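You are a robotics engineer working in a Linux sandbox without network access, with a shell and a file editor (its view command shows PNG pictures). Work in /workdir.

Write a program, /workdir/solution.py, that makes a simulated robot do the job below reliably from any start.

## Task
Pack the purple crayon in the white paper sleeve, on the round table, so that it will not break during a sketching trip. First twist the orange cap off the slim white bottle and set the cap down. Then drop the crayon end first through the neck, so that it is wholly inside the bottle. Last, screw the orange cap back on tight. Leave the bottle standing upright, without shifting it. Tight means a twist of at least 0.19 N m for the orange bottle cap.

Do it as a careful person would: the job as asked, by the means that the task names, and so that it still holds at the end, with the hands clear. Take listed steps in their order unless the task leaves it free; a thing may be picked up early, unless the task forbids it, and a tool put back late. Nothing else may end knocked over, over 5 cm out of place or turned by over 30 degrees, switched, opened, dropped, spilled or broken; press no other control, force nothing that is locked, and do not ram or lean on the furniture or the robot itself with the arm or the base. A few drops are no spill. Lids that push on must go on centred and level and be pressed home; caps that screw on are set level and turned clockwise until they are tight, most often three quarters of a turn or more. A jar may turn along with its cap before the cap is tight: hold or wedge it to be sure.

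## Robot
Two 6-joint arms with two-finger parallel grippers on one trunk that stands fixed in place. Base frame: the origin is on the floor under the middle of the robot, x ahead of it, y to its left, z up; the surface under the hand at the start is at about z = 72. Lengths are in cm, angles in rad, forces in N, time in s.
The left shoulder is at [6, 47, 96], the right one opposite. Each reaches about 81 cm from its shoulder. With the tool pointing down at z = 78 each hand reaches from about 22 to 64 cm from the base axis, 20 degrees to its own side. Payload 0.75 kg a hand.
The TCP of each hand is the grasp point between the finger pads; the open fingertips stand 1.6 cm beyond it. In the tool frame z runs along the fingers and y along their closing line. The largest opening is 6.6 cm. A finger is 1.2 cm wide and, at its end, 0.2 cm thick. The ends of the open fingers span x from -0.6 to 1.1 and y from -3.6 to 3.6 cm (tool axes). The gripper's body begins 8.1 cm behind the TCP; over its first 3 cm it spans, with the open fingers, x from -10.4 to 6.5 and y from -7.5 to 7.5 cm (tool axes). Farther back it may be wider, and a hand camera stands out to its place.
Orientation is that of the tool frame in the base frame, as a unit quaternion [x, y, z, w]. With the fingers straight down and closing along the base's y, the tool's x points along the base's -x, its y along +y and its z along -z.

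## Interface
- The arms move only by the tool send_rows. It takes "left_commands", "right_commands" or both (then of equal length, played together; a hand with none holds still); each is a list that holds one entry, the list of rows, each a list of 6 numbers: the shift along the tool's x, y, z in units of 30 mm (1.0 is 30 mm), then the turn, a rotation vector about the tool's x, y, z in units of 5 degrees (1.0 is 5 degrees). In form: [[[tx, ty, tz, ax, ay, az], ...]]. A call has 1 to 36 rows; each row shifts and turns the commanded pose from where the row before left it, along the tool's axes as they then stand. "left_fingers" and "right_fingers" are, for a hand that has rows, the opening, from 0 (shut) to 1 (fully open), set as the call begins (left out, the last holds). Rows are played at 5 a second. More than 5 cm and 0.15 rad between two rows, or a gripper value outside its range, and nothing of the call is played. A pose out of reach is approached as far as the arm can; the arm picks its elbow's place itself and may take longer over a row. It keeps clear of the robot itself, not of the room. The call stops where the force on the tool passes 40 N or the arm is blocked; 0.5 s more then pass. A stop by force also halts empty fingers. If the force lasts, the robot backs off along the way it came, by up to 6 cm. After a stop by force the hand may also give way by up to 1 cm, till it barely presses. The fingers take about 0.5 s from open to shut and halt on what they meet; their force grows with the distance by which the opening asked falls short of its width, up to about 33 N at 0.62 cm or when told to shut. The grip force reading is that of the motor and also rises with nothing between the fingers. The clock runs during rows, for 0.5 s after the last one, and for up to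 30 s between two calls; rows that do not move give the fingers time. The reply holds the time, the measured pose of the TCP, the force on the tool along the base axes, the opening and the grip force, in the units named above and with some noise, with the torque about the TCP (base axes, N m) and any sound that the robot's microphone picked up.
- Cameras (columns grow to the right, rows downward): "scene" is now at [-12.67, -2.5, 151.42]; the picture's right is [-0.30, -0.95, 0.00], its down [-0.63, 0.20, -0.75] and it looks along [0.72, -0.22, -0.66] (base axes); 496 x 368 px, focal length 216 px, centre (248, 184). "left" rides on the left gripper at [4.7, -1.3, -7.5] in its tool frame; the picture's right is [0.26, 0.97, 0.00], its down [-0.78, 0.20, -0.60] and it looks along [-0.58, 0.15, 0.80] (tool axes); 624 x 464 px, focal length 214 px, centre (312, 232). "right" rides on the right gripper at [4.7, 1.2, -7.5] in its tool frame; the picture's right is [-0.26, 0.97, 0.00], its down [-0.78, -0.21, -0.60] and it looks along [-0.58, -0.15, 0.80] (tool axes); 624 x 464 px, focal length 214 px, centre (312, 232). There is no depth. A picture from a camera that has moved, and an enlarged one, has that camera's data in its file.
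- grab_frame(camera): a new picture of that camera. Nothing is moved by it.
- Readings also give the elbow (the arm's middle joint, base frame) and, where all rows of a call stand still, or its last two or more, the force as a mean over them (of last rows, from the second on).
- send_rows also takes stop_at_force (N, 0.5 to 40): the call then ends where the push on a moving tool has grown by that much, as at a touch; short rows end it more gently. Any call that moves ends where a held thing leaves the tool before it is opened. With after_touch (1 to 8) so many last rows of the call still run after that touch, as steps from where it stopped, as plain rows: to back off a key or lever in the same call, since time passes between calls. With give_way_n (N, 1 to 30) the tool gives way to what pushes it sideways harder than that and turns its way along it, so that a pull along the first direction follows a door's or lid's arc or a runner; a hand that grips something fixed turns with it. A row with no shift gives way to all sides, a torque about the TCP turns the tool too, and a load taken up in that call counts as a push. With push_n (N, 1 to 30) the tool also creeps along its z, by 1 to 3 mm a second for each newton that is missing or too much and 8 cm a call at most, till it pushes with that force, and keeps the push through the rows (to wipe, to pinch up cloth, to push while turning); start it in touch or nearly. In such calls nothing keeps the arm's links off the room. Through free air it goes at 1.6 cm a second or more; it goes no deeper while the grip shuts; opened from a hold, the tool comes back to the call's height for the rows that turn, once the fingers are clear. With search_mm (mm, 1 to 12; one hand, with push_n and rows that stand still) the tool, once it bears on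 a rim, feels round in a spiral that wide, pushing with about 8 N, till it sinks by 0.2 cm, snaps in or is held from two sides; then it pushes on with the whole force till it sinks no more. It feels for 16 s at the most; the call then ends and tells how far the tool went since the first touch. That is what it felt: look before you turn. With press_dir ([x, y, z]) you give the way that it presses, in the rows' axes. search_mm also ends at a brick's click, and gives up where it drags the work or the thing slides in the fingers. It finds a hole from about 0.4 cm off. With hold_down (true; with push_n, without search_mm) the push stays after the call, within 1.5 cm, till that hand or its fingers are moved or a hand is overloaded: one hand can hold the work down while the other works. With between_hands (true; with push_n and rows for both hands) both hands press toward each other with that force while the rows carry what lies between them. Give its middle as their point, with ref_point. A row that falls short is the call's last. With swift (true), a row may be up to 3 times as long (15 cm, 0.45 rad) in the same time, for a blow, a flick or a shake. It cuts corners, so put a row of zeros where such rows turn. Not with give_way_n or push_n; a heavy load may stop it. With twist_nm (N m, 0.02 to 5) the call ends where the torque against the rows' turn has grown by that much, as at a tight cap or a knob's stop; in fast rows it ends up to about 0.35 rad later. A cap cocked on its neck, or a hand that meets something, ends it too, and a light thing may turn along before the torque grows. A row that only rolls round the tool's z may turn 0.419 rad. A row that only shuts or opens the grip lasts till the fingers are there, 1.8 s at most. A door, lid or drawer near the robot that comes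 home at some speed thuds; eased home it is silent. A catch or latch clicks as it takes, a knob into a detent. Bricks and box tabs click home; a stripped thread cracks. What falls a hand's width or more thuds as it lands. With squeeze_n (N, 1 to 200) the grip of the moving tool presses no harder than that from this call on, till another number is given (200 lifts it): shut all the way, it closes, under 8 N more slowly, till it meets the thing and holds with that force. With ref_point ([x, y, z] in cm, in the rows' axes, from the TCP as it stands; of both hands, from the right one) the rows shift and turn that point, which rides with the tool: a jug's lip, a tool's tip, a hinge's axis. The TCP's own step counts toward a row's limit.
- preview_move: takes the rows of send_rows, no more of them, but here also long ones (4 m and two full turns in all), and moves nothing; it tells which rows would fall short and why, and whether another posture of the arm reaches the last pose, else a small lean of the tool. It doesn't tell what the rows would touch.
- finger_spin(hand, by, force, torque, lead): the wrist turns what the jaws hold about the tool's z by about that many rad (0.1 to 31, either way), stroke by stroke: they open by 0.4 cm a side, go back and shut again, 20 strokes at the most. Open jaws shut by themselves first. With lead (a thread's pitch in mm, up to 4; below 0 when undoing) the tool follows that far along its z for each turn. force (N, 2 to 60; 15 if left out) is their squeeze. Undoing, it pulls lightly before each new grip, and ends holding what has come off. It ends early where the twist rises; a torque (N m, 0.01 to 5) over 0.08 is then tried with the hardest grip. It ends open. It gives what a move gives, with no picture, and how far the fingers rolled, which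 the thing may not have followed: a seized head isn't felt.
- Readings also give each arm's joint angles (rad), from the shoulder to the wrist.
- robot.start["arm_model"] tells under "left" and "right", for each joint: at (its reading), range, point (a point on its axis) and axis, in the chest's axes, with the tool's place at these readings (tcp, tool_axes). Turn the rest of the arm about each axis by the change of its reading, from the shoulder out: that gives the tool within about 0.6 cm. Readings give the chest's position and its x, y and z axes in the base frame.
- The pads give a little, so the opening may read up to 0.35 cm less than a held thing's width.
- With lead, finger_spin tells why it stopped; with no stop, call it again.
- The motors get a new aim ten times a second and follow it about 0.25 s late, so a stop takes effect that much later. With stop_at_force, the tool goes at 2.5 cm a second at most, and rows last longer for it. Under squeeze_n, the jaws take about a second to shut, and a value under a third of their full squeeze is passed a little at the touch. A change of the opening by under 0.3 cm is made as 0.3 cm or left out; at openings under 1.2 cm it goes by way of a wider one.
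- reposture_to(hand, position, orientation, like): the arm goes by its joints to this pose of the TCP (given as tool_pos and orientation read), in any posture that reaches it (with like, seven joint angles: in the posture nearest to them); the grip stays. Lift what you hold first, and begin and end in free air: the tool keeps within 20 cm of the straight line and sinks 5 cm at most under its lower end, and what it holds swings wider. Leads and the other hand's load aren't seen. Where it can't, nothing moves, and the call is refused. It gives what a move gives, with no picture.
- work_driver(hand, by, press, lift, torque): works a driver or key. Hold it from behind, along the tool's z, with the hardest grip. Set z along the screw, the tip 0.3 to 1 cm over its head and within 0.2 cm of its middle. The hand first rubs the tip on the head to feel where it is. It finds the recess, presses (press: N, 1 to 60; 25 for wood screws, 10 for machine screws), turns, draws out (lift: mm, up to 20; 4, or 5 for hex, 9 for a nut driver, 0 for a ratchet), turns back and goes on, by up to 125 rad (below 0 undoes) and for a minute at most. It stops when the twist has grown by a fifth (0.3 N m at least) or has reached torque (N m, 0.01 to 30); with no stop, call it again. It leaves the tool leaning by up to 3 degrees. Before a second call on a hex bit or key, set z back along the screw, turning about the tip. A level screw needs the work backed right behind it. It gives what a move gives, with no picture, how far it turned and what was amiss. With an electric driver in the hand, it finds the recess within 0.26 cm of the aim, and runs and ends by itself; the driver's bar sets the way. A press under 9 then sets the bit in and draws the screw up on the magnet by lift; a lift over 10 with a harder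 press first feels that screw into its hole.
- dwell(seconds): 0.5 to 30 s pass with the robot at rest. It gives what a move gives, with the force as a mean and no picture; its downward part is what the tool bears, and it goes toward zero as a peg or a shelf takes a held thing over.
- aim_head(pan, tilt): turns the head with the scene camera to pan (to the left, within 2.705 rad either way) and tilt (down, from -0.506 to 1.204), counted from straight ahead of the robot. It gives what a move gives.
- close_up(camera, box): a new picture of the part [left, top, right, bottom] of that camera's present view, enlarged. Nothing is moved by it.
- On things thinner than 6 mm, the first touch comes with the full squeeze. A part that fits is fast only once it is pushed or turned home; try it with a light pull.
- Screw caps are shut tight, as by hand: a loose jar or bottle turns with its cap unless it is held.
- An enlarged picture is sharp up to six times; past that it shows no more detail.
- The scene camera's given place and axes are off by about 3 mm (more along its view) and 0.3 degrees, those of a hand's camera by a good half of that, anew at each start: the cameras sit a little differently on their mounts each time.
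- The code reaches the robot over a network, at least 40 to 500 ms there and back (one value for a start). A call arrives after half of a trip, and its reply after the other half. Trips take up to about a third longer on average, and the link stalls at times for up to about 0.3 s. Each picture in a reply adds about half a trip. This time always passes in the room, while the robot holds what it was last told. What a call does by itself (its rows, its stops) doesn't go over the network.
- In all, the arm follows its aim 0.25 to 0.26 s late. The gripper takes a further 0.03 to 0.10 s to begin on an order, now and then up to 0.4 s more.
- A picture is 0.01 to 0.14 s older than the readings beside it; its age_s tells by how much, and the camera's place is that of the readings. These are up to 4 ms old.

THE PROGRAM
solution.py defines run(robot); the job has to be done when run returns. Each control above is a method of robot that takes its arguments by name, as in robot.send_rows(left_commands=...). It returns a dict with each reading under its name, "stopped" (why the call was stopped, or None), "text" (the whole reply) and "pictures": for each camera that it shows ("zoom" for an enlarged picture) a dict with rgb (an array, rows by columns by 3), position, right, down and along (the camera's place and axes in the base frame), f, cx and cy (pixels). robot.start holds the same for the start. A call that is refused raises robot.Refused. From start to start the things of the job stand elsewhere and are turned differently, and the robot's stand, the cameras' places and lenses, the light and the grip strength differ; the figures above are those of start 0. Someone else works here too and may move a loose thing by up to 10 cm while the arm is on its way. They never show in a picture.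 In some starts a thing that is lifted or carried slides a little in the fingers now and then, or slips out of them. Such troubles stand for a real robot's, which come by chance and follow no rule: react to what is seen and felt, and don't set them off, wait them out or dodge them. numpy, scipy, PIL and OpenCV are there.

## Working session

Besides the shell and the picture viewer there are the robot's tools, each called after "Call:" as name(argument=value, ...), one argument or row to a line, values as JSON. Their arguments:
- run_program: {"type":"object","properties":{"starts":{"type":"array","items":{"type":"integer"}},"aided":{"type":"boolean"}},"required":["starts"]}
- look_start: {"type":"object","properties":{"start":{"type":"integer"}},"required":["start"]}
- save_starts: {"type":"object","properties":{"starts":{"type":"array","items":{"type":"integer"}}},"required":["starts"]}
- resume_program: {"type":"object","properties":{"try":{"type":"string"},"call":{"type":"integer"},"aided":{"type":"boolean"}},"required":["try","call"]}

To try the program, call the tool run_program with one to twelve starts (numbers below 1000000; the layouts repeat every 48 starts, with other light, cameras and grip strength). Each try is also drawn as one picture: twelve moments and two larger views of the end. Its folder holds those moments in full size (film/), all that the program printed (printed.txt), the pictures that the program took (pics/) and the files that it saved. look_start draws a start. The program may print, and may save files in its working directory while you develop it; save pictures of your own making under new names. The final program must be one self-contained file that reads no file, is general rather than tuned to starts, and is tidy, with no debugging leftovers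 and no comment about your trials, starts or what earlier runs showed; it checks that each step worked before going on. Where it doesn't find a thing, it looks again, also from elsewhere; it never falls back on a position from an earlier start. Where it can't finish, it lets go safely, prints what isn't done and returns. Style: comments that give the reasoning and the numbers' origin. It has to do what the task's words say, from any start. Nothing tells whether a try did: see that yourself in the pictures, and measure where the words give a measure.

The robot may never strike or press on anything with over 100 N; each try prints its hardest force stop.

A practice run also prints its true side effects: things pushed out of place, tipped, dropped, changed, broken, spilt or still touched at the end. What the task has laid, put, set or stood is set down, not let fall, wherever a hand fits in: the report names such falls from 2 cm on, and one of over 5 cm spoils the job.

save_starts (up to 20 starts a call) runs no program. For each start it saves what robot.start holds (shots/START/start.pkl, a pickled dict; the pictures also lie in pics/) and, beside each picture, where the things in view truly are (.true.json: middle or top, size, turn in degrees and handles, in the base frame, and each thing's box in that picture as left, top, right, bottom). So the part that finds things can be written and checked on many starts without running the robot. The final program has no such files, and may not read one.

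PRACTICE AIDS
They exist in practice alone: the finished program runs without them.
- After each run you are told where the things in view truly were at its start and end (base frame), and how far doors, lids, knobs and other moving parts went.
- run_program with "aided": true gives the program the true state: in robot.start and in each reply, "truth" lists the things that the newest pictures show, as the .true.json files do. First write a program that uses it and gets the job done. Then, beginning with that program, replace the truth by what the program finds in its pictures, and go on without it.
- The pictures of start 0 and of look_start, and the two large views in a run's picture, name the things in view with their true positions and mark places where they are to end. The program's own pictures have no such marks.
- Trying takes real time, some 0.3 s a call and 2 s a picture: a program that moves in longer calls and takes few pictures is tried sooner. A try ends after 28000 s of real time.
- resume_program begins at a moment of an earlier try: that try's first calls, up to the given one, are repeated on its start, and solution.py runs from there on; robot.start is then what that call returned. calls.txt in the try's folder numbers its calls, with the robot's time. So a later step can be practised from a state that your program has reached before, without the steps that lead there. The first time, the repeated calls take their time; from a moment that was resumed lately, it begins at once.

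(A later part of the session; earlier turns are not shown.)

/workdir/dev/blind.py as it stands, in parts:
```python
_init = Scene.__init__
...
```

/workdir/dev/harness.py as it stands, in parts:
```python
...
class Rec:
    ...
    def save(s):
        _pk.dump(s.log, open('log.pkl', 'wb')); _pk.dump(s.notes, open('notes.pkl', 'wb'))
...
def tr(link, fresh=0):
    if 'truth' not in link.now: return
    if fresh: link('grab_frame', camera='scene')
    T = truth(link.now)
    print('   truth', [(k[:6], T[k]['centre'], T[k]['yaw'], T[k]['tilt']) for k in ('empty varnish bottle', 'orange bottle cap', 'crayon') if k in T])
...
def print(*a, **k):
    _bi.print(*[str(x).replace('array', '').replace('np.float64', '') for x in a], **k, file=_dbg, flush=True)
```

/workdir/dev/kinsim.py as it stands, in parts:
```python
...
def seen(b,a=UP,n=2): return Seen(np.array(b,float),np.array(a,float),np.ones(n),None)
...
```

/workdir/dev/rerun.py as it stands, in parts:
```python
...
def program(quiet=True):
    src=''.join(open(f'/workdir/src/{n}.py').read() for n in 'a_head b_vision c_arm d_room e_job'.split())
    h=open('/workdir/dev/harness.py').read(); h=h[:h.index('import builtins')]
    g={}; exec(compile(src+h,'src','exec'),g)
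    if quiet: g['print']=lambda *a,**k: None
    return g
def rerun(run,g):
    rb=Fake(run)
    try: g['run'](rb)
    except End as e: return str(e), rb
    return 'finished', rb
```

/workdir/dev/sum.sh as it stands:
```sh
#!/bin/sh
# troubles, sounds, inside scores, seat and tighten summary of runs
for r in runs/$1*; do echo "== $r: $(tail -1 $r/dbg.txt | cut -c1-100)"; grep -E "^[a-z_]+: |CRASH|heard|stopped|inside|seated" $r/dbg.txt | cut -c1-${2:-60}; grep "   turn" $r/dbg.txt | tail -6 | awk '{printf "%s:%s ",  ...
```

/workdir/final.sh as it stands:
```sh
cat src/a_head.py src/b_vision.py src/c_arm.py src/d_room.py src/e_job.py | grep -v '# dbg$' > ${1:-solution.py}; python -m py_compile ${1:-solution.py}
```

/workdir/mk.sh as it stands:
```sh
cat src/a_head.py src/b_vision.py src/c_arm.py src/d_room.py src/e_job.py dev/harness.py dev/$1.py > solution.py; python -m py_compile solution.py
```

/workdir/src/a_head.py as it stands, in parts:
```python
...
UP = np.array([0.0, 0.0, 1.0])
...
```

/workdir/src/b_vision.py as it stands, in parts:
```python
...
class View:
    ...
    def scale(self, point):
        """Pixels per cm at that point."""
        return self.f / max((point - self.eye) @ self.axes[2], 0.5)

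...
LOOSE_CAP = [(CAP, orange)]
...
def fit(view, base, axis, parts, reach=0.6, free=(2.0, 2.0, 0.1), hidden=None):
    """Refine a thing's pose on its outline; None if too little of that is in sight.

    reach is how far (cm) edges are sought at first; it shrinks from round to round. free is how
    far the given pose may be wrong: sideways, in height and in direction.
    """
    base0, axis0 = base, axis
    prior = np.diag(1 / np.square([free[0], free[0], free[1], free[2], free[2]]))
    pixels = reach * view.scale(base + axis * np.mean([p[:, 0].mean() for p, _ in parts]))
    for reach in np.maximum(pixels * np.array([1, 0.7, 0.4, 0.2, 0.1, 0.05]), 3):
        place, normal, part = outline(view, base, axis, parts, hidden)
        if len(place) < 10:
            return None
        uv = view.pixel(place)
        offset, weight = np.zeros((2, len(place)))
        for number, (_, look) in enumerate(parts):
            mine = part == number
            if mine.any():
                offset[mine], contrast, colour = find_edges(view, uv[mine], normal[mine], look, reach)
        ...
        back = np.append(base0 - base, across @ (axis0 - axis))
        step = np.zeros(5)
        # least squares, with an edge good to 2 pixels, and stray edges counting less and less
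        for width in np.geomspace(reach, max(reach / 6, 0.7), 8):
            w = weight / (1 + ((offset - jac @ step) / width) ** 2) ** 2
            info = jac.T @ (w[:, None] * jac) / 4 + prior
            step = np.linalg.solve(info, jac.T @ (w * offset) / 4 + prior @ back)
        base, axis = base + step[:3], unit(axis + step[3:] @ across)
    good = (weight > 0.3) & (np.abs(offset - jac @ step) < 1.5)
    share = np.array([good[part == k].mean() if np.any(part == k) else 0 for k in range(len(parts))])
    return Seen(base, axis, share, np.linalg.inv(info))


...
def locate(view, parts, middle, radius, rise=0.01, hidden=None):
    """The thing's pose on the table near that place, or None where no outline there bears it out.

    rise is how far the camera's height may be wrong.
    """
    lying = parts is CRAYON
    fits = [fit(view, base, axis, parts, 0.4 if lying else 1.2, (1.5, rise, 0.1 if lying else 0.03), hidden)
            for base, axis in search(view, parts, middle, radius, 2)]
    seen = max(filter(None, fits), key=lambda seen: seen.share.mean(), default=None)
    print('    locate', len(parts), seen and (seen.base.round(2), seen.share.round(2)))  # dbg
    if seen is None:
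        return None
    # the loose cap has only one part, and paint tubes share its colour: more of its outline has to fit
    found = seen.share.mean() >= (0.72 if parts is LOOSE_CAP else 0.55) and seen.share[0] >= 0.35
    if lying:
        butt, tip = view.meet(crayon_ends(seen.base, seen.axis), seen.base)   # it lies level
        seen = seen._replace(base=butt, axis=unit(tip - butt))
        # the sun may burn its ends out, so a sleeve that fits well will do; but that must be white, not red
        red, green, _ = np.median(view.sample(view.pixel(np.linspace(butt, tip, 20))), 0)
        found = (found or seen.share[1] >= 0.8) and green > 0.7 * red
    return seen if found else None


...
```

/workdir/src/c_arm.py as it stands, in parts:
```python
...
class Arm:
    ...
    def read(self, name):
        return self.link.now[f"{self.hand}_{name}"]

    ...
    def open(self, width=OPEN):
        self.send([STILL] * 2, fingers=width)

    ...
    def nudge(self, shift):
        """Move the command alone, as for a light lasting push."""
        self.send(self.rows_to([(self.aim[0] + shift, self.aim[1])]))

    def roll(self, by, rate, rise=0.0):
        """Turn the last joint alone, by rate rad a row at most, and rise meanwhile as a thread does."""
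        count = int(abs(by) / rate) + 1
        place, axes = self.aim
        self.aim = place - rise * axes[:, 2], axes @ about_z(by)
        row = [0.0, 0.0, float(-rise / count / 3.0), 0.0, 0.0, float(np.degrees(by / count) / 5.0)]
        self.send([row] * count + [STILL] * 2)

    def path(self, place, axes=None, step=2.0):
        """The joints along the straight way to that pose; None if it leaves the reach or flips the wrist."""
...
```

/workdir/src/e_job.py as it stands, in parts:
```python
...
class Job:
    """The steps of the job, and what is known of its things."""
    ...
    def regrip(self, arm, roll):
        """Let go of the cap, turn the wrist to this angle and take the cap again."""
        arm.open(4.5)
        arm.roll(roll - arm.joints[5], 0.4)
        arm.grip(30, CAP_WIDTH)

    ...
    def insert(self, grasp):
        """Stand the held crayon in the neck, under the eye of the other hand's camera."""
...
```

```bash
cd /workdir && python - <<'EOF'
p='src/b_vision.py'
s=open(p).read()
old="""    pixels = reach * view.scale(base + axis * np.mean([p[:, 0].mean() for p, _ in parts]))
    for reach in np.maximum(pixels * np.array([1, 0.7, 0.4, 0.2, 0.1, 0.05]), 3):
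"""
new="""    scale = view.scale(base + axis * np.mean([p[:, 0].mean() for p, _ in parts]))
    near = max(1.5, 0.08 * scale)   # pixels within which an edge fits; a glint on a rounded rim is 0.08 cm wide
    for reach in np.maximum(reach * scale * np.array([1, 0.7, 0.4, 0.2, 0.1, 0.05]), 3):
"""
assert old in s; s=s.replace(old,new)
old="(np.abs(offset - jac @ step) < 1.5)"
assert old in s; s=s.replace(old,"(np.abs(offset - jac @ step) < near)")
old="""    # the loose cap has only one part, and paint tubes share its colour: more of its outline has to fit
    found = seen.share.mean() >= (0.72 if parts is LOOSE_CAP else 0.55) and seen.share[0] >= 0.35
"""
new="""    # the loose cap has only one part, and paint tubes share its colour: if it is sought far, more has to fit
    found = seen.share.mean() >= (0.72 if parts is LOOSE_CAP and radius > 3 else 0.55) and seen.share[0] >= 0.35
"""
assert old in s; s=s.replace(old,new)
open(p,'w').write(s)
EOF
cat > dev/an80.py <<'EOF'
import sys, glob, os; sys.path.insert(0,'/workdir/dev')
os.environ['OMP_NUM_THREADS']='1'; os.environ['OPENBLAS_NUM_THREADS']='1'
from rerun import *
from multiprocessing import Pool
def one(run):
    g=program(); out=[]; orig=g['fit']
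    _i=g['Scene'].__init__
    def i2(s,l): _i(s,l); s.dazzled|=run.startswith('066')
    g['Scene'].__init__=i2
    def wrap(view,base,axis,parts,*a,**k):
        r=orig(view,base,axis,parts,*a,**k)
        if r is not None:
            f=sys._getframe(1); n=f.f_code.co_name
            while n in('<listcomp>','locate','locate_held'): f=f.f_back; n=f.f_code.co_name
            name=[k for k in('CAPPED','UNCAPPED','LOOSE_CAP','CRAYON') if g[k] is parts][0]
            out.append((n,name,view.scale(r.base+r.axis*np.mean([p[:,0].mean() for p,_ in parts])),r.share.mean()))
        return r
    g['fit']=wrap
    msg,rb=rerun(run,g)
    return run,msg,out
if __name__=='__main__':
    runs=[os.path.basename(d) for p in sys.argv[1:] for d in sorted(glob.glob(f'/workdir/runs/{p}*'))]
    S={}
    with Pool(2) as p:
        for run,msg,out in p.imap(one,runs):
            print(run,msg,[round(float(o[3]),2) for o in out if o[0]=='pick_cap'])
            for o in out: S.setdefault(o[:2],[]).append(o[2:])
    for k,v in S.items():
        v=np.array(v); print(k,len(v),'scale',np.percentile(v[:,0],[5,50,95]).round(),'share',np.percentile(v[:,1],[0,5,25,50]).round(2))
EOF
python dev/an80.py 066 065
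```

```text
066_start172 diverges at 166: send_rows vs reposture_to [0.92]
066_start78 finished [1.0, 1.0, 1.0]
065_start162 diverges at 223: grab_frame vs send_rows [0.81, 1.0, 1.0]
065_start163 finished [1.0, 1.0]
065_start164 finished [1.0, 1.0, 1.0]
065_start165 finished [1.0, 1.0]
065_start166 diverges at 246: grab_frame vs send_rows [1.0, 1.0]
065_start167 finished [1.0, 1.0]
065_start168 finished [1.0, 1.0]
065_start169 finished [1.0, 1.0]
065_start170 finished [1.0, 1.0]
065_start171 finished [1.0, 1.0, 1.0]
('look_about', 'CAPPED') 36 scale [11. 15. 20.] share [0.08 0.08 0.09 0.48]
('look_about', 'UNCAPPED') 36 scale [14. 15. 18.] share [0.27 0.29 0.5  0.75]
('sight', 'CAPPED') 144 scale [21. 27. 62.] share [0.81 0.9  0.99 1.  ]
('look_about', 'CRAYON') 14 scale [11. 13. 14.] share [0.48 0.49 0.56 0.59]
('grip_cap', 'CAPPED') 24 scale [46. 54. 62.] share [0.56 0.6  0.73 0.84]
('look_about', 'LOOSE_CAP') 10 scale [ 9. 11. 13.] share [0.35 0.35 0.36 0.59]
('grip_crayon', 'CRAYON') 72 scale [31. 35. 50.] share [0.45 0.51 0.63 0.67]
('watch', 'UNCAPPED') 64 scale [19. 23. 33.] share [0.76 0.8  0.85 0.9 ]
('watch', 'CRAYON') 128 scale [20. 27. 37.] share [0.13 0.5  0.73 0.89]
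('pick_cap', 'LOOSE_CAP') 27 scale [44. 63. 65.] share [0.81 0.94 1.   1.  ]
('seat_cap', 'LOOSE_CAP') 25 scale [54. 61. 63.] share [0.88 0.91 0.99 1.  ]
('seat_cap', 'UNCAPPED') 25 scale [31. 38. 40.] share [0.39 0.4  0.41 0.43]
('find_near', 'CAPPED') 343 scale [12. 15. 18.] share [0.15 0.16 0.48 0.75]
('find_near', 'CRAYON') 102 scale [11. 14. 16.] share [0.51 0.56 0.63 0.74]
('find_near', 'UNCAPPED') 136 scale [12. 14. 18.] share [0.35 0.45 0.78 0.84]
('find_near', 'LOOSE_CAP') 48 scale [11. 13. 15.] share [0.96 1.   1.   1.  ]
```

```bash
cd /workdir && sh mk.sh blind && echo ok
```

```text
ok
```

Call:
run_program(
  starts=[172,173,174],
  aided=true,
)

```text
start 172: the program ran to its end; ended at 315 s after 213 calls; force stops 0; side effects: none; picture: runs/067_start172/film.png
truly, at the start (base frame, cm): empty varnish bottle middle [34.9, -19.3, 79.5], turned -38.0 degrees; crayon middle [31.8, -5.0, 72.4], turned 64.0 degrees; orange bottle cap middle [34.9, -19.3, 86.6], turned -38.0 degrees; white bottle cap middle [30.0, -40.0, 73.1], turned -135.0 degrees; narrow white paintbrush middle [62.2, 11.1, 79.2], turned -157.0 degrees; black round paintbrush middle [67.0, 8.5, 84.4], turned -153.0 degrees; capped round paintbrush middle [68.4, 10.0, 85.7], turned -147.0 degrees
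truly, at the end (base frame, cm): empty varnish bottle middle [34.8, -19.3, 79.5], turned -36.0 degrees; crayon middle [34.8, -19.3, 77.0], turned -94.0 degrees; orange bottle cap middle [34.8, -19.3, 86.6], turned 53.0 degrees; white bottle cap middle [30.0, -40.0, 73.1], turned -135.0 degrees; water tub middle [39.8, -59.0, 78.2], turned -153.0 degrees
truly, parts that move: charcoal box tray slides from 0 (shut) to 82 (open) mm: 0 at the start, 0 to 0 on the way, 0 at the end

start 173: the program ran to its end; ended at 301 s after 216 calls; force stops 0; side effects: none; picture: runs/067_start173/film.png
truly, at the start (base frame, cm): empty varnish bottle middle [34.2, -18.0, 79.5], turned 67.0 degrees; crayon middle [28.9, -3.2, 72.4], turned 75.0 degrees; orange bottle cap middle [34.2, -18.0, 86.6], turned 67.0 degrees; white bottle cap middle [26.4, -43.6, 73.1], turned -135.0 degrees
truly, at the end (base frame, cm): empty varnish bottle middle [34.1, -18.1, 79.5], turned 67.0 degrees; orange bottle cap middle [34.1, -18.1, 86.6], turned 154.0 degrees; white bottle cap middle [26.4, -43.6, 73.1], turned -135.0 degrees; water tub middle [36.2, -62.5, 78.2], turned -153.0 degrees; paint tube middle [51.1, -52.1, 72.7], turned 130.0 degrees
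truly, parts that move: charcoal box tray slides from 0 (shut) to 82 (open) mm: 0 at the start, 0 to 0 on the way, 0 at the end

start 174: the program ran to its end; ended at 398 s after 264 calls; force stops 0; side effects: none; picture: runs/067_start174/film.png
truly, at the start (base frame, cm): empty varnish bottle middle [61.1, -18.5, 79.5], turned 114.0 degrees; crayon middle [42.9, 10.1, 72.4], turned -142.0 degrees; orange bottle cap middle [61.1, -18.5, 86.6], turned 114.0 degrees; white bottle cap middle [33.5, -43.6, 73.1], turned -135.0 degrees
truly, at the end (base frame, cm): empty varnish bottle middle [61.4, -18.4, 79.5], turned 118.0 degrees; crayon middle [61.3, -18.3, 77.0], turned 26.0 degrees; white bottle cap middle [33.5, -43.6, 73.1], turned -135.0 degrees; water tub middle [43.3, -62.5, 78.2], turned -153.0 degrees
truly, parts that move: charcoal box tray slides from 0 (shut) to 82 (open) mm: 0 at the start, 0 to 0 on the way, 0 at the end
```

```bash
cd /workdir && sh dev/sum.sh 067 70 | grep -vE "heard: thud|seated|inside|^[0-9]\.[0-9]" | cut -c1-150; grep -h inside runs/067*/dbg.txt; cp -r src old/src_1130; sh mk.sh full
```

```text
== runs/067_start172: Done.
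== runs/067_start173: Done.
== runs/067_start174: Done.
    inside [0.38 0.35 0.35 0.4  0.44]
    inside [0.92 0.98 0.92 0.9  0.65]
    inside [0.33 0.33 0.33 0.4  0.38]
    inside [0.77 0.85 0.83 0.81 0.69]
    inside [0.44 0.48 0.46 0.5  0.5 ]
    inside [0.69 0.88 0.94 0.92 0.85]
```

Call:
run_program(
  starts=[175,176,177,192,193,194,195,196,197,198],
  aided=true,
)

```text
start 175: the program ran to its end; ended at 369 s after 236 calls; force stops 0; side effects: none; picture: runs/068_start175/film.png
truly, at the start (base frame, cm): empty varnish bottle middle [52.4, -3.6, 79.5], turned -50.0 degrees; crayon middle [30.6, 8.4, 72.4], turned 43.0 degrees; orange bottle cap middle [52.4, -3.6, 86.6], turned -50.0 degrees; white bottle cap middle [30.0, -40.0, 73.1], turned -135.0 degrees
truly, at the end (base frame, cm): empty varnish bottle middle [52.6, -3.5, 79.5], turned -50.0 degrees; crayon middle [52.4, -3.9, 77.0], turned -148.0 degrees; white bottle cap middle [30.0, -40.0, 73.1], turned -135.0 degrees; water tub middle [39.7, -59.0, 78.2], turned -153.0 degrees; paint tube middle [54.6, -48.5, 72.7], turned 130.0 degrees

start 176: the program ran to its end; ended at 391 s after 270 calls; force stops 0; side effects: none; picture: runs/068_start176/film.png
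truly, at the start (base frame, cm): empty varnish bottle middle [44.1, -3.5, 79.5], turned 144.0 degrees; crayon middle [37.6, -6.8, 72.4], turned -48.0 degrees; orange bottle cap middle [44.1, -3.5, 86.6], turned 144.0 degrees; narrow white paintbrush middle [62.2, 11.1, 79.2], turned -157.0 degrees; wide orange flat paintbrush middle [65.4, 18.2, 83.9], turned -107.0 degrees
truly, at the end (base frame, cm): empty varnish bottle middle [44.3, -3.3, 79.5], turned 151.0 degrees; crayon middle [44.4, -3.4, 77.0], turned -47.0 degrees; white bottle cap middle [30.0, -40.0, 73.1], turned -135.0 degrees; water tub middle [39.8, -59.0, 78.2], turned -153.0 degrees; orange bottle cap middle [44.3, -3.3, 86.6], turned -126.0 degrees; paint tube middle [54.6, -48.5, 72.7], turned 130.0 degrees

start 177: the program ran to its end; ended at 316 s after 252 calls; force stops 0; side effects: none; picture: runs/068_start177/film.png
truly, at the start (base frame, cm): empty varnish bottle middle [50.4, -1.1, 79.5], turned -101.0 degrees; crayon middle [40.5, 9.3, 72.4], turned -130.0 degrees; orange bottle cap middle [50.4, -1.1, 86.6], turned -101.0 degrees; narrow white paintbrush middle [62.2, 11.1, 79.2], turned -157.0 degrees; wide orange flat paintbrush middle [65.4, 18.1, 83.9], turned -107.0 degrees; black round paintbrush middle [67.0, 8.5, 84.4], turned -153.0 degrees; capped round paintbrush middle [68.4, 10.0, 85.7], turned -147.0 degrees; dark flat paintbrush middle [66.9, 16.8, 83.5], turned -115.0 degrees; wide white paintbrush middle [65.2, 11.2, 79.3], turned -138.0 degrees; fine round paintbrush middle [67.3, 9.6, 83.2], turned -130.0 degrees; small dark flat paintbrush middle [66.5, 16.0, 81.7], turned -114.0 degrees; medium flat paintbrush middle [67.2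, 14.9, 82.1], turned -99.0 degrees; brown round paintbrush middle [67.7, 9.9, 82.8], turned -130.0 degrees; orange round paintbrush middle [68.5, 12.0, 84.0], turned -142.0 degrees; red brush pot middle [63.2, 12.6, 77.0], turned -135.0 degrees
truly, at the end (base frame, cm): empty varnish bottle middle [50.6, -0.9, 79.5], turned -97.0 degrees; crayon middle [50.5, -0.9, 77.0], turned -49.0 degrees; white bottle cap middle [30.0, -40.0, 73.1], turned -135.0 degrees; water tub middle [39.7, -59.0, 78.2], turned -153.0 degrees

start 192: the program ran to its end; ended at 319 s after 241 calls; force stops 0; side effects: none; picture: runs/068_start192/film.png
truly, at the start (base frame, cm): empty varnish bottle middle [54.2, -12.2, 79.5], turned -52.0 degrees; crayon middle [39.4, 1.5, 72.4], turned 23.0 degrees; orange bottle cap middle [54.2, -12.2, 86.6], turned -52.0 degrees; white bottle cap middle [30.0, -40.0, 73.1], turned -135.0 degrees; narrow white paintbrush middle [62.2, 11.1, 79.2], turned -157.0 degrees; black round paintbrush middle [67.0, 8.5, 84.4], turned -153.0 degrees; capped round paintbrush middle [68.4, 10.0, 85.7], turned -147.0 degrees; wide white paintbrush middle [65.2, 11.2, 79.3], turned -138.0 degrees
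truly, at the end (base frame, cm): empty varnish bottle middle [54.2, -12.0, 79.5], turned -48.0 degrees; crayon middle [54.2, -12.3, 77.0], turned 66.0 degrees; white bottle cap middle [30.0, -40.0, 73.1], turned -135.0 degrees; water tub middle [39.7, -59.0, 78.2], turned -153.0 degrees; orange bottle cap middle [54.2, -12.0, 86.6], turned 28.0 degrees; paint tube middle [54.6, -48.5, 72.7], turned 130.0 degrees
truly, parts that move: charcoal box tray slides from 0 (shut) to 82 (open) mm: 0 at the start, 0 to 0 on the way, 0 at the end

start 193: the program ran to its end; ended at 307 s after 205 calls; force stops 0; side effects: none; picture: runs/068_start193/film.png
truly, at the start (base frame, cm): empty varnish bottle middle [38.5, -16.3, 79.5], turned 172.0 degrees; crayon middle [53.0, -12.5, 72.4], turned -70.0 degrees; orange bottle cap middle [38.5, -16.3, 86.6], turned 172.0 degrees; white bottle cap middle [33.5, -43.6, 73.1], turned -135.0 degrees; narrow white paintbrush middle [65.7, 7.6, 79.2], turned -157.0 degrees
truly, at the end (base frame, cm): empty varnish bottle middle [38.5, -16.8, 79.5], turned 173.0 degrees; orange bottle cap middle [38.5, -16.8, 86.6], turned -117.0 degrees; white bottle cap middle [33.5, -43.6, 73.1], turned -135.0 degrees; water tub middle [43.3, -62.5, 78.2], turned -153.0 degrees
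truly, parts that move: charcoal box tray slides from 0 (shut) to 82 (open) mm: 0 at the start, 0 to 0 on the way, 0 at the end

start 194: the program ran to its end; ended at 322 s after 263 calls; force stops 0; side effects: none; picture: runs/068_start194/film.png
truly, at the start (base frame, cm): empty varnish bottle middle [41.4, -22.6, 79.5], turned 176.0 degrees; crayon middle [36.6, 10.5, 72.4], turned 81.0 degrees; orange bottle cap middle [41.4, -22.6, 86.6], turned 176.0 degrees; white bottle cap middle [30.0, -40.0, 73.1], turned -135.0 degrees
truly, at the end (base frame, cm): empty varnish bottle middle [41.6, -22.5, 79.5], turned -173.0 degrees; crayon middle [41.4, -22.4, 77.0], turned 15.0 degrees; orange bottle cap middle [41.6, -22.5, 86.6], turned -71.0 degrees; white bottle cap middle [30.0, -40.0, 73.1], turned -135.0 degrees; water tub middle [39.8, -59.0, 78.2], turned -153.0 degrees; paint tube middle [54.6, -48.5, 72.7], turned 130.0 degrees
truly, parts that move: charcoal box tray slides from 0 (shut) to 82 (open) mm: 0 at the start, 0 to 0 on the way, 0 at the end

start 195: the program ran to its end; ended at 327 s after 249 calls; force stops 0; side effects: none; picture: runs/068_start195/film.png
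truly, at the start (base frame, cm): empty varnish bottle middle [58.6, -25.4, 79.5], turned -101.0 degrees; crayon middle [49.1, 6.8, 72.4], turned -151.0 degrees; orange bottle cap middle [58.6, -25.4, 86.6], turned -101.0 degrees; white bottle cap middle [33.5, -43.6, 73.1], turned -135.0 degrees
truly, at the end (base frame, cm): empty varnish bottle middle [58.6, -25.3, 79.5], turned -111.0 degrees; crayon middle [58.5, -25.3, 77.0], turned -152.0 degrees; white bottle cap middle [33.5, -43.6, 73.1], turned -135.0 degrees; water tub middle [43.3, -62.5, 78.2], turned -153.0 degrees; orange bottle cap middle [58.6, -25.3, 86.6], turned -20.0 degrees
truly, parts that move: charcoal box tray slides from 0 (shut) to 82 (open) mm: 0 at the start, 0 to 0 on the way, 0 at the end

start 196: the program ran to its end; ended at 247 s after 197 calls; force stops 0; side effects: none; picture: runs/068_start196/film.png
truly, at the start (base frame, cm): empty varnish bottle middle [38.8, -19.6, 79.5], turned 82.0 degrees; crayon middle [40.7, 4.8, 72.4], turned -97.0 degrees; orange bottle cap middle [38.8, -19.6, 86.6], turned 82.0 degrees; white bottle cap middle [30.0, -47.1, 73.1], turned -135.0 degrees; narrow white paintbrush middle [62.2, 4.0, 79.2], turned -157.0 degrees; wide orange flat paintbrush middle [65.4, 11.1, 83.9], turned -107.0 degrees; paint tube middle [54.6, -55.6, 72.7], turned 130.0 degrees; black round paintbrush middle [67.0, 1.4, 84.4], turned -153.0 degrees; water tub middle [39.7, -66.0, 78.2], turned -153.0 degrees; capped round paintbrush middle [68.4, 2.9, 85.7], turned -147.0 degrees; wide white paintbrush middle [65.2, 4.1, 79.3], turned -138.0 degrees; dark flat paintbrush middle [66.9, 9.7, 83.5], turned -115.0 degrees; fine round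 paintbrush middle [67.3, 2.5, 83.2], turned -130.0 degrees; paint tube middle [65.2, -46.0, 72.7], turned 131.0 degrees; small dark flat paintbrush middle [66.5, 8.9, 81.7], turned -114.0 degrees; brown round paintbrush middle [67.7, 2.9, 82.8], turned -130.0 degrees
truly, at the end (base frame, cm): empty varnish bottle middle [38.6, -19.5, 79.5], turned 88.0 degrees; crayon middle [38.4, -19.5, 77.0], turned 8.0 degrees; orange bottle cap middle [38.6, -19.5, 86.6], turned 169.0 degrees; white bottle cap middle [30.0, -47.1, 73.1], turned -135.0 degrees; water tub middle [39.7, -66.0, 78.2], turned -153.0 degrees
truly, parts that move: charcoal box tray slides from 0 (shut) to 82 (open) mm: 0 at the start, 0 to 0 on the way, 0 at the end

start 197: the program ran to its end; ended at 287 s after 203 calls; force stops 0; side effects: none; picture: runs/068_start197/film.png
truly, at the start (base frame, cm): empty varnish bottle middle [36.3, -7.4, 79.5], turned 33.0 degrees; crayon middle [49.4, 8.6, 72.4], turned -103.0 degrees; orange bottle cap middle [36.3, -7.4, 86.6], turned 33.0 degrees; narrow white paintbrush middle [62.2, 11.1, 79.2], turned -157.0 degrees; white bottle cap middle [30.0, -40.0, 73.1], turned -135.0 degrees; wide orange flat paintbrush middle [65.4, 18.1, 83.9], turned -107.0 degrees
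truly, at the end (base frame, cm): empty varnish bottle middle [36.4, -7.9, 79.5], turned 27.0 degrees; crayon middle [36.0, -7.8, 77.0], turned 41.0 degrees; white bottle cap middle [30.0, -40.0, 73.1], turned -135.0 degrees; orange bottle cap middle [36.4, -7.9, 86.6], turned 118.0 degrees; water tub middle [39.7, -59.0, 78.2], turned -153.0 degrees; paint tube middle [54.6, -48.5, 72.7], turned 130.0 degrees

start 198: the program ran to its end; ended at 412 s after 242 calls; force stops 0; side effects: none; picture: runs/068_start198/film.png
truly, at the start (base frame, cm): empty varnish bottle middle [55.2, -7.2, 79.5], turned 153.0 degrees; crayon middle [52.0, -0.9, 72.4], turned 68.0 degrees; orange bottle cap middle [55.2, -7.2, 86.6], turned 153.0 degrees; white bottle cap middle [30.0, -40.0, 73.1], turned -135.0 degrees; narrow white paintbrush middle [62.2, 11.1, 79.2], turned -157.0 degrees; wide orange flat paintbrush middle [65.4, 18.1, 83.9], turned -107.0 degrees; dark flat paintbrush middle [66.9, 16.8, 83.5], turned -115.0 degrees; black round paintbrush middle [67.0, 8.5, 84.4], turned -153.0 degrees; capped round paintbrush middle [68.4, 10.0, 85.7], turned -147.0 degrees; wide white paintbrush middle [65.2, 11.2, 79.3], turned -138.0 degrees; small dark flat paintbrush middle [66.5, 16.0, 81.7], turned -114.0 degrees; fine round paintbrush middle [67.3, 9.6, 83.2], turned -130.0 degrees; medium flat paintbrush middle [67.2, 14.9, 82.1], turned -99.0 degrees; brown round paintbrush middle [67.7, 9.9, 82.8], turned -130.0 degrees; orange round paintbrush middle [68.5, 12.0, 84.0], turned -142.0 degrees; red brush pot middle [63.2, 12.6, 77.0], turned -135.0 degrees
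truly, at the end (base frame, cm): empty varnish bottle middle [54.9, -7.1, 79.5], turned 150.0 degrees; white bottle cap middle [30.0, -40.0, 73.1], turned -135.0 degrees; water tub middle [39.7, -59.0, 78.2], turned -153.0 degrees
truly, parts that move: charcoal box tray slides from 0 (shut) to 82 (open) mm: 0 at the start, 0 to 0 on the way, 0 at the end
```

```bash
cd /workdir && sh dev/sum.sh 068 70 | grep -vE "heard: thud|seated|inside" | cut -c1-150; for s in 193 198 175 177; do grep truth runs/068_start$s/dbg.txt | grep "crayon" | grep orange | tail -1 | cut -c1-150; done; python dev/an72.py 68 | grep MISS
```

```text
== runs/068_start175: Done.
3.60:0.06 3.90:0.08 4.20:0.08 4.50:0.29 4.58:0.33 4.66:0.45 
== runs/068_start176: Done.
pack: the crayon is not where it was
3.60:0.01 3.90:0.07 4.20:0.11 4.50:0.27 4.58:0.33 4.66:0.40 
== runs/068_start177: Done.
3.60:0.12 3.90:0.10 4.20:0.11 4.50:0.30 4.58:0.33 4.66:0.44 
== runs/068_start192: Done.
4.20:0.06 4.50:0.28 4.58:0.29 4.66:0.20 4.74:0.31 4.82:0.40 
== runs/068_start193: Done.
3.90:0.01 4.20:0.03 4.50:0.24 4.58:0.34 4.66:0.37 4.74:0.38 
== runs/068_start194: Done.
pack: the crayon is not where it was
3.60:0.02 3.90:-0.03 4.20:0.07 4.50:0.22 4.58:0.34 4.66:0.38 
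== runs/068_start195: Done.
4.20:0.08 4.50:0.24 4.58:0.32 4.66:0.12 4.74:0.27 4.82:0.41 
== runs/068_start196: Done.
3.38:0.07 3.68:0.10 3.98:0.11 4.28:0.15 4.58:0.35 4.66:0.43 
== runs/068_start197: Done.
3.90:0.11 4.20:0.09 4.50:0.31 4.58:0.30 4.66:0.37 4.74:0.38 
== runs/068_start198: Done.
3.68:0.11 3.98:0.05 4.28:0.04 4.58:0.33 4.66:0.37 4.74:0.44 
   truth [('empty ', [38.6, -16.7, 79.7], 173.0, 1), ('orange', [37.2, -18.2, 92.3], 151.0, 1), ('crayon', [38.5, -16.5, 77.2], 68.0, 90)]
   truth [('empty ', [39.3, -10.1, 79.5], 161.0, 0), ('orange', [49.8, -21.7, 73.2], 138.0, 0), ('crayon', [39.0, -10.0, 88.4], -61.0, 90)]
   truth [('empty ', [52.6, -3.4, 79.5], -50.0, 1), ('orange', [52.7, -3.3, 86.6], 35.0, 1), ('crayon', [52.4, -3.9, 77.0], 70.0, 90)]
   truth [('empty ', [50.5, -1.0, 79.5], -97.0, 0), ('orange', [50.5, -1.0, 86.6], -13.0, 0), ('crayon', [50.3, -1.0, 77.0], -30.0, 98)]
```

```bash
cd /workdir && grep -H "inside" runs/068_start19[38]/dbg.txt; grep truth runs/068_start198/dbg.txt | tail -9 | cut -c1-150
```

```text
runs/068_start193/dbg.txt:    inside [0.85 0.96 1.   0.92 0.67]
runs/068_start198/dbg.txt:    inside [1.   1.   1.   0.92 0.96]
   truth [('empty ', [39.3, -10.3, 79.7], 161.0, 1), ('orange', [49.9, -21.6, 73.3], 139.0, 1)]
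   truth [('empty ', [39.3, -10.3, 79.7], 161.0, 1), ('orange', [37.8, -11.8, 92.1], 157.0, 2)]
   truth [('empty ', [39.3, -10.3, 79.7], 161.0, 1), ('orange', [39.0, -10.4, 89.0], 157.0, 2)]
   truth [('empty ', [39.3, -10.3, 79.5], 161.0, 2), ('orange', [39.2, -10.2, 86.9], 158.0, 2)]
   truth [('empty ', [39.3, -10.3, 79.5], 160.0, 1), ('orange', [39.2, -10.4, 86.6], -112.0, 2)]
   truth [('empty ', [39.3, -10.2, 79.5], 160.0, 0), ('orange', [39.3, -10.2, 86.6], -112.0, 0)]
   truth [('empty ', [39.1, -10.0, 79.6], 160.0, 2), ('orange', [38.9, -9.9, 86.7], -112.0, 2)]
   truth [('empty ', [55.0, -7.1, 79.5], 150.0, 0), ('orange', [55.0, -7.1, 86.6], -122.0, 0)]
   truth [('empty ', [54.9, -7.1, 79.5], 150.0, 0)]
```

Call:
run_program(
  starts=[199,200,201,202,203,204,205,206,207,208],
  aided=true,
)

```text
start 199: the program ran to its end; ended at 327 s after 249 calls; force stops 0; side effects: none; picture: runs/069_start199/film.png
truly, at the start (base frame, cm): empty varnish bottle middle [53.1, -13.8, 79.5], turned -75.0 degrees; crayon middle [42.0, -12.4, 72.4], turned -130.0 degrees; orange bottle cap middle [53.1, -13.8, 86.6], turned -75.0 degrees; narrow white paintbrush middle [58.6, 7.6, 79.2], turned -157.0 degrees; black round paintbrush middle [63.5, 4.9, 84.4], turned -153.0 degrees; capped round paintbrush middle [64.9, 6.4, 85.7], turned -147.0 degrees; wide orange flat paintbrush middle [61.9, 14.6, 83.9], turned -107.0 degrees; wide white paintbrush middle [61.6, 7.6, 79.3], turned -138.0 degrees; fine round paintbrush middle [63.8, 6.0, 83.2], turned -130.0 degrees; brown round paintbrush middle [64.2, 6.4, 82.8], turned -130.0 degrees; dark flat paintbrush middle [63.4, 13.3, 83.5], turned -115.0 degrees; small dark flat paintbrush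 middle [62.9, 12.4, 81.7], turned -114.0 degrees; orange round paintbrush middle [65.0, 8.5, 84.0], turned -142.0 degrees; medium flat paintbrush middle [63.6, 11.4, 82.1], turned -99.0 degrees; red brush pot middle [59.7, 9.1, 77.0], turned -135.0 degrees
truly, at the end (base frame, cm): empty varnish bottle middle [53.2, -13.8, 79.5], turned -70.0 degrees; crayon middle [53.0, -13.5, 77.0], turned -156.0 degrees; white bottle cap middle [26.4, -43.6, 73.1], turned -135.0 degrees; water tub middle [36.2, -62.5, 78.2], turned -153.0 degrees; orange bottle cap middle [53.2, -13.8, 86.6], turned 11.0 degrees; paint tube middle [51.1, -52.1, 72.7], turned 130.0 degrees; tube cap middle [54.7, -49.0, 73.1], turned 130.0 degrees
truly, parts that move: charcoal box tray slides from 0 (shut) to 82 (open) mm: 0 at the start, 0 to 0 on the way, 0 at the end

start 200: the program ran to its end; ended at 396 s after 245 calls; force stops 0; side effects: none; picture: runs/069_start200/film.png
truly, at the start (base frame, cm): empty varnish bottle middle [53.5, -15.4, 79.5], turned 75.0 degrees; crayon middle [45.2, 15.3, 72.4], turned -115.0 degrees; orange bottle cap middle [53.5, -15.4, 86.6], turned 75.0 degrees; white bottle cap middle [30.0, -40.0, 73.1], turned -135.0 degrees
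truly, at the end (base frame, cm): empty varnish bottle middle [53.7, -15.4, 79.5], turned 80.0 degrees; crayon middle [53.6, -15.4, 76.9], turned 163.0 degrees; white bottle cap middle [30.0, -40.0, 73.1], turned -135.0 degrees; water tub middle [39.7, -59.0, 78.2], turned -153.0 degrees; orange bottle cap middle [53.7, -15.4, 86.6], turned 149.0 degrees; paint tube middle [54.6, -48.5, 72.7], turned 130.0 degrees
truly, parts that move: charcoal box tray slides from 0 (shut) to 82 (open) mm: 0 at the start, 0 to 0 on the way, 0 at the end

start 201: the program ran to its end; ended at 260 s after 197 calls; force stops 0; side effects: none; picture: runs/069_start201/film.png
truly, at the start (base frame, cm): empty varnish bottle middle [39.0, -15.7, 79.5], turned 86.0 degrees; crayon middle [31.5, 7.2, 72.4], turned -150.0 degrees; orange bottle cap middle [39.0, -15.7, 86.6], turned 86.0 degrees; narrow white paintbrush middle [62.2, 11.1, 79.2], turned -157.0 degrees; white bottle cap middle [30.0, -40.0, 73.1], turned -135.0 degrees; black round paintbrush middle [67.0, 8.5, 84.4], turned -153.0 degrees; capped round paintbrush middle [68.4, 10.0, 85.7], turned -147.0 degrees
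truly, at the end (base frame, cm): empty varnish bottle middle [39.2, -16.2, 79.5], turned 88.0 degrees; crayon middle [38.9, -16.2, 77.0], turned -6.0 degrees; white bottle cap middle [30.0, -40.0, 73.1], turned -135.0 degrees; orange bottle cap middle [39.2, -16.2, 86.6], turned 170.0 degrees; water tub middle [39.7, -59.0, 78.2], turned -153.0 degrees

start 202: the program ran to its end; ended at 260 s after 197 calls; force stops 0; side effects: none; picture: runs/069_start202/film.png
truly, at the start (base frame, cm): empty varnish bottle middle [36.7, -15.6, 79.5], turned 69.0 degrees; crayon middle [49.6, 2.8, 72.4], turned -30.0 degrees; orange bottle cap middle [36.7, -15.6, 86.6], turned 69.0 degrees; narrow white paintbrush middle [62.2, 4.0, 79.2], turned -157.0 degrees; wide orange flat paintbrush middle [65.4, 11.1, 83.9], turned -107.0 degrees; white bottle cap middle [30.0, -47.1, 73.1], turned -135.0 degrees; black round paintbrush middle [67.0, 1.4, 84.4], turned -153.0 degrees; capped round paintbrush middle [68.4, 2.9, 85.7], turned -147.0 degrees; wide white paintbrush middle [65.2, 4.1, 79.3], turned -138.0 degrees; dark flat paintbrush middle [66.9, 9.7, 83.5], turned -115.0 degrees; fine round paintbrush middle [67.3, 2.5, 83.2], turned -130.0 degrees; small dark flat paintbrush middle [66.5, 8.9, 81.7], turned -114.0 degrees; medium flat paintbrush middle [67.2, 7.9, 82.1], turned -99.0 degrees
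truly, at the end (base frame, cm): empty varnish bottle middle [36.6, -16.0, 79.5], turned 70.0 degrees; crayon middle [36.7, -16.1, 76.9], turned -66.0 degrees; orange bottle cap middle [36.6, -16.0, 86.6], turned 160.0 degrees; white bottle cap middle [30.0, -47.1, 73.1], turned -135.0 degrees; water tub middle [39.7, -66.0, 78.2], turned -153.0 degrees

start 203: the program ran to its end; ended at 278 s after 213 calls; force stops 0; side effects: none; picture: runs/069_start203/film.png
truly, at the start (base frame, cm): empty varnish bottle middle [42.6, -4.4, 79.5], turned -156.0 degrees; crayon middle [41.4, 9.0, 72.4], turned -36.0 degrees; orange bottle cap middle [42.6, -4.4, 86.6], turned -156.0 degrees; white bottle cap middle [30.0, -40.0, 73.1], turned -135.0 degrees; narrow white paintbrush middle [62.2, 11.1, 79.2], turned -157.0 degrees
truly, at the end (base frame, cm): empty varnish bottle middle [42.5, -4.6, 79.5], turned -149.0 degrees; crayon middle [42.3, -4.3, 77.0], turned -81.0 degrees; white bottle cap middle [30.0, -40.0, 73.1], turned -135.0 degrees; water tub middle [39.7, -59.0, 78.2], turned -153.0 degrees; orange bottle cap middle [42.5, -4.6, 86.6], turned -75.0 degrees; paint tube middle [54.6, -48.5, 72.7], turned 130.0 degrees

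start 204: the program ran to its end; ended at 310 s after 213 calls; force stops 0; side effects: none; picture: runs/069_start204/film.png
truly, at the start (base frame, cm): empty varnish bottle middle [37.6, -6.2, 79.5], turned -153.0 degrees; crayon middle [51.1, -4.6, 72.4], turned -75.0 degrees; orange bottle cap middle [37.6, -6.2, 86.6], turned -153.0 degrees; narrow white paintbrush middle [62.2, 11.1, 79.2], turned -157.0 degrees; white bottle cap middle [30.0, -40.0, 73.1], turned -135.0 degrees; black round paintbrush middle [67.0, 8.5, 84.4], turned -153.0 degrees; wide orange flat paintbrush middle [65.4, 18.2, 83.9], turned -107.0 degrees
truly, at the end (base frame, cm): empty varnish bottle middle [37.8, -6.4, 79.5], turned -149.0 degrees; crayon middle [38.1, -6.6, 77.0], turned 134.0 degrees; white bottle cap middle [30.0, -40.0, 73.1], turned -135.0 degrees; water tub middle [39.8, -59.0, 78.2], turned -153.0 degrees; orange bottle cap middle [37.8, -6.4, 86.6], turned -63.0 degrees

start 205: the program ran to its end; ended at 242 s after 201 calls; force stops 0; side effects: none; picture: runs/069_start205/film.png
truly, at the start (base frame, cm): empty varnish bottle middle [41.5, -10.8, 79.5], turned -142.0 degrees; crayon middle [48.8, 3.0, 72.4], turned -17.0 degrees; orange bottle cap middle [41.5, -10.8, 86.6], turned -142.0 degrees
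truly, at the end (base frame, cm): empty varnish bottle middle [41.7, -11.1, 79.5], turned -147.0 degrees; crayon middle [41.6, -11.0, 77.0], turned -31.0 degrees; white bottle cap middle [33.5, -43.6, 73.1], turned -135.0 degrees; orange bottle cap middle [41.7, -11.1, 86.6], turned -62.0 degrees; water tub middle [43.3, -62.5, 78.2], turned -153.0 degrees

start 206: the program ran to its end; ended at 367 s after 244 calls; force stops 0; side effects: none; picture: runs/069_start206/film.png
truly, at the start (base frame, cm): empty varnish bottle middle [46.6, -23.1, 79.5], turned -177.0 degrees; crayon middle [42.9, -9.3, 72.4], turned -17.0 degrees; orange bottle cap middle [46.6, -23.1, 86.6], turned -177.0 degrees; white bottle cap middle [30.0, -40.0, 73.1], turned -135.0 degrees; water tub middle [39.8, -59.0, 78.2], turned -153.0 degrees; narrow white paintbrush middle [62.2, 11.1, 79.2], turned -157.0 degrees; black round paintbrush middle [67.0, 8.5, 84.4], turned -153.0 degrees; capped round paintbrush middle [68.4, 10.0, 85.7], turned -147.0 degrees; wide white paintbrush middle [65.2, 11.2, 79.3], turned -138.0 degrees
truly, at the end (base frame, cm): empty varnish bottle middle [46.5, -23.2, 79.5], turned -163.0 degrees; crayon middle [46.9, -22.9, 77.0], turned 61.0 degrees; white bottle cap middle [30.0, -40.0, 73.1], turned -135.0 degrees; orange bottle cap middle [46.5, -23.2, 86.6], turned -70.0 degrees; water tub middle [39.8, -59.0, 78.2], turned -153.0 degrees
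truly, parts that move: charcoal box tray slides from 0 (shut) to 82 (open) mm: 0 at the start, 0 to 0 on the way, 0 at the end

start 207: the program ran to its end; ended at 283 s after 209 calls; force stops 0; side effects: none; picture: runs/069_start207/film.png
truly, at the start (base frame, cm): empty varnish bottle middle [43.6, 7.9, 79.5], turned -22.0 degrees; crayon middle [35.6, 19.9, 72.4], turned 106.0 degrees; orange bottle cap middle [43.6, 7.9, 86.6], turned -22.0 degrees; capped round paintbrush middle [46.3, 50.4, 85.7], turned -102.0 degrees; black round paintbrush middle [46.4, 48.4, 84.4], turned -108.0 degrees; narrow white paintbrush middle [41.1, 46.8, 79.2], turned -112.0 degrees; wide orange flat paintbrush middle [38.4, 54.1, 83.9], turned -62.0 degrees; wide white paintbrush middle [43.2, 48.9, 79.3], turned -93.0 degrees; dark flat paintbrush middle [40.5, 54.2, 83.5], turned -70.0 degrees; orange round paintbrush middle [45.0, 52.0, 84.0], turned -97.0 degrees; medium flat paintbrush middle [42.0, 53.1, 82.1], turned -54.0 degrees; small dark flat paintbrush middle [40.7, 53.3, 81.7], turned -69.0 degrees; red brush pot middle [40.8, 48.6, 77.0], turned -90.0 degrees; white bottle cap middle [54.5, -12.1, 73.1], turned -90.0 degrees
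truly, at the end (base frame, cm): empty varnish bottle middle [43.5, 7.8, 79.5], turned -9.0 degrees; crayon middle [43.4, 7.6, 77.0], turned 155.0 degrees; wide orange flat paintbrush middle [38.4, 54.1, 83.9], turned -62.0 degrees; narrow white paintbrush middle [41.1, 46.8, 79.2], turned -112.0 degrees; dark flat paintbrush middle [40.5, 54.2, 83.5], turned -70.0 degrees; capped round paintbrush middle [46.3, 50.4, 85.7], turned -102.0 degrees; small dark flat paintbrush middle [40.7, 53.3, 81.7], turned -69.0 degrees; medium flat paintbrush middle [42.0, 53.1, 82.1], turned -54.0 degrees; wide white paintbrush middle [43.2, 48.9, 79.3], turned -93.0 degrees; orange round paintbrush middle [45.0, 52.0, 84.0], turned -97.0 degrees; red brush pot middle [40.8, 48.6, 77.0], turned -90.0 degrees; orange bottle cap middle [43.5, 7.8, 86.6], turned 66.0 degrees; dark putty eraser middle [55.8, 41.8, 72.9]

start 208: the program ran to its end; ended at 315 s after 256 calls; force stops 0; side effects: none; picture: runs/069_start208/film.png
truly, at the start (base frame, cm): empty varnish bottle middle [47.0, -26.9, 79.5], turned 22.0 degrees; crayon middle [40.4, 5.2, 72.4], turned -135.0 degrees; orange bottle cap middle [47.0, -26.9, 86.6], turned 22.0 degrees; white bottle cap middle [26.4, -43.6, 73.1], turned -135.0 degrees; narrow white paintbrush middle [58.6, 7.6, 79.2], turned -157.0 degrees; black round paintbrush middle [63.5, 4.9, 84.4], turned -153.0 degrees; capped round paintbrush middle [64.9, 6.4, 85.7], turned -147.0 degrees; wide white paintbrush middle [61.6, 7.6, 79.3], turned -138.0 degrees; fine round paintbrush middle [63.8, 6.0, 83.2], turned -130.0 degrees; wide orange flat paintbrush middle [61.9, 14.6, 83.9], turned -107.0 degrees; water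 tub middle [36.2, -62.5, 78.2], turned -153.0 degrees; brown round paintbrush middle [64.2, 6.4, 82.8], turned -130.0 degrees; dark flat paintbrush middle [63.4, 13.2, 83.5], turned -115.0 degrees; orange round paintbrush middle [65.0, 8.5, 84.0], turned -142.0 degrees; small dark flat paintbrush middle [62.9, 12.4, 81.7], turned -114.0 degrees; red brush pot middle [59.7, 9.0, 77.0], turned -135.0 degrees
truly, at the end (base frame, cm): empty varnish bottle middle [46.9, -26.9, 79.5], turned 41.0 degrees; crayon middle [46.8, -26.9, 76.9], turned -16.0 degrees; orange bottle cap middle [46.9, -26.9, 86.6], turned 129.0 degrees; white bottle cap middle [26.4, -43.6, 73.1], turned -135.0 degrees; water tub middle [36.2, -62.5, 78.2], turned -153.0 degrees; paint tube middle [51.1, -52.1, 72.7], turned 130.0 degrees; tube cap middle [54.7, -49.0, 73.1], turned 130.0 degrees; paint tube middle [52.6, -53.8, 72.7], turned 130.0 degrees
truly, parts that move: charcoal box tray slides from 0 (shut) to 82 (open) mm: 0 at the start, 0 to 0 on the way, 0 at the end
```

```bash
cd /workdir && sh dev/sum.sh 069 70 | grep -vE "heard: thud|seated|inside" | cut -c1-150; python dev/an72.py 69 | grep MISS; grep -A1 -E " seated |turn 4.[5-9]" runs/069_start200/dbg.txt | cut -c1-130 | tail -12
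```

```text
== runs/069_start199: Done.
3.90:0.09 4.20:0.05 4.50:0.29 4.58:0.36 4.66:0.37 4.74:0.41 
== runs/069_start200: Done.
3.60:0.07 3.90:0.04 4.20:0.04 4.50:0.08 4.80:0.26 4.88:0.39 
== runs/069_start201: Done.
3.90:0.04 4.20:0.04 4.50:0.26 4.58:0.29 4.66:0.37 4.74:0.46 
== runs/069_start202: Done.
3.30:0.03 3.60:0.11 3.90:0.13 4.20:0.01 4.50:0.27 4.58:0.41 
== runs/069_start203: Done.
pack: the crayon is not where it was
3.30:0.08 3.60:0.02 3.90:0.06 4.20:0.06 4.50:0.29 4.58:0.38 
== runs/069_start204: Done.
3.60:0.12 3.90:0.07 4.20:0.08 4.50:0.32 4.58:0.37 4.66:0.40 
== runs/069_start205: Done.
3.90:0.03 4.20:0.04 4.50:0.19 4.58:0.24 4.66:0.32 4.74:0.42 
== runs/069_start206: Done.
3.30:0.07 3.60:0.04 3.90:0.09 4.20:0.07 4.50:0.27 4.58:0.39 
== runs/069_start207: Done.
4.36:0.00 4.66:0.16 4.74:0.29 4.82:0.30 4.90:0.32 4.98:0.39 
== runs/069_start208: Done.
pack: the crayon is not where it was
3.90:0.05 4.20:0.12 4.50:0.26 4.58:0.33 4.66:0.36 4.74:0.38 
#189 seated 13.42 right t 297.3 pos [ 48.84 -12.13  87.51] F [14.9, 11.2, 6.7] M [-0.3, 0.27, 0.0] w 2.93 30.1 q [0.674, 0.761, 0.
   truth [('empty ', [48.8, -12.4, 79.5], 87.0, 0), ('orange', [48.8, -12.4, 86.9], 72.0, 1), ('crayon', [48.7, -12.4, 76.9], 172.
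--
   turn 4.50 twist 0.08 z 87.31 [3.8, 3.3, 1.6]
   turn 4.80 twist 0.26 z 87.21 [10.9, 7.9, 2.7]
   turn 4.88 twist 0.39 z 87.21 [-7.9, -4.8, 0.7]
   truth [('empty ', [48.8, -12.3, 79.5], 85.0, 1), ('orange', [48.7, -12.3, 86.6], 153.0, 1), ('crayon', [48.8, -12.4, 77.0], 166
```

```bash
cd /workdir && cat > dev/untwist.py <<'EOF'

_job = [None]; _init = Job.__init__
def init(self, robot):
    _init(self, robot); _job[0] = self
Job.__init__ = init
_tighten = Job.tighten
def tighten(self, arm):
    turned = _tighten(self, arm)
    self.regrip(arm, 1.0)
    arm.nudge(-0.5 * UP)
    out = []
    for i in range(30):
        arm.roll(-0.03, 0.03)
        out.append(arm.read('moment')[2])
    print('UNTWIST', out); tr(self.link, 1)
    raise SystemExit
Job.tighten = tighten
_run = run
def run(robot):
    robot=Rec(robot)
    try: _run(robot)
    except SystemExit: pass
    finally: robot.save()
EOF
sh mk.sh untwist; grep -h " cap right" runs/06[3-9]*/dbg.txt /dev/null | awk '{for(i=1;i<=NF;i++) if($i=="w") print $(i+2)}' | sort -n | head -3; grep " cap right" runs/06[3-9]*/dbg.txt | awk '{for(i=1;i<=NF;i++) if($i=="w") print $(i+2), $1}' | sort -n | head -4
```

```text
29.8
30.2
30.2
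29.8 runs/069_start200/dbg.txt:#75
30.2 runs/063_start149/dbg.txt:#53
30.2 runs/066_start172/dbg.txt:#56
30.2 runs/067_start172/dbg.txt:#56
```

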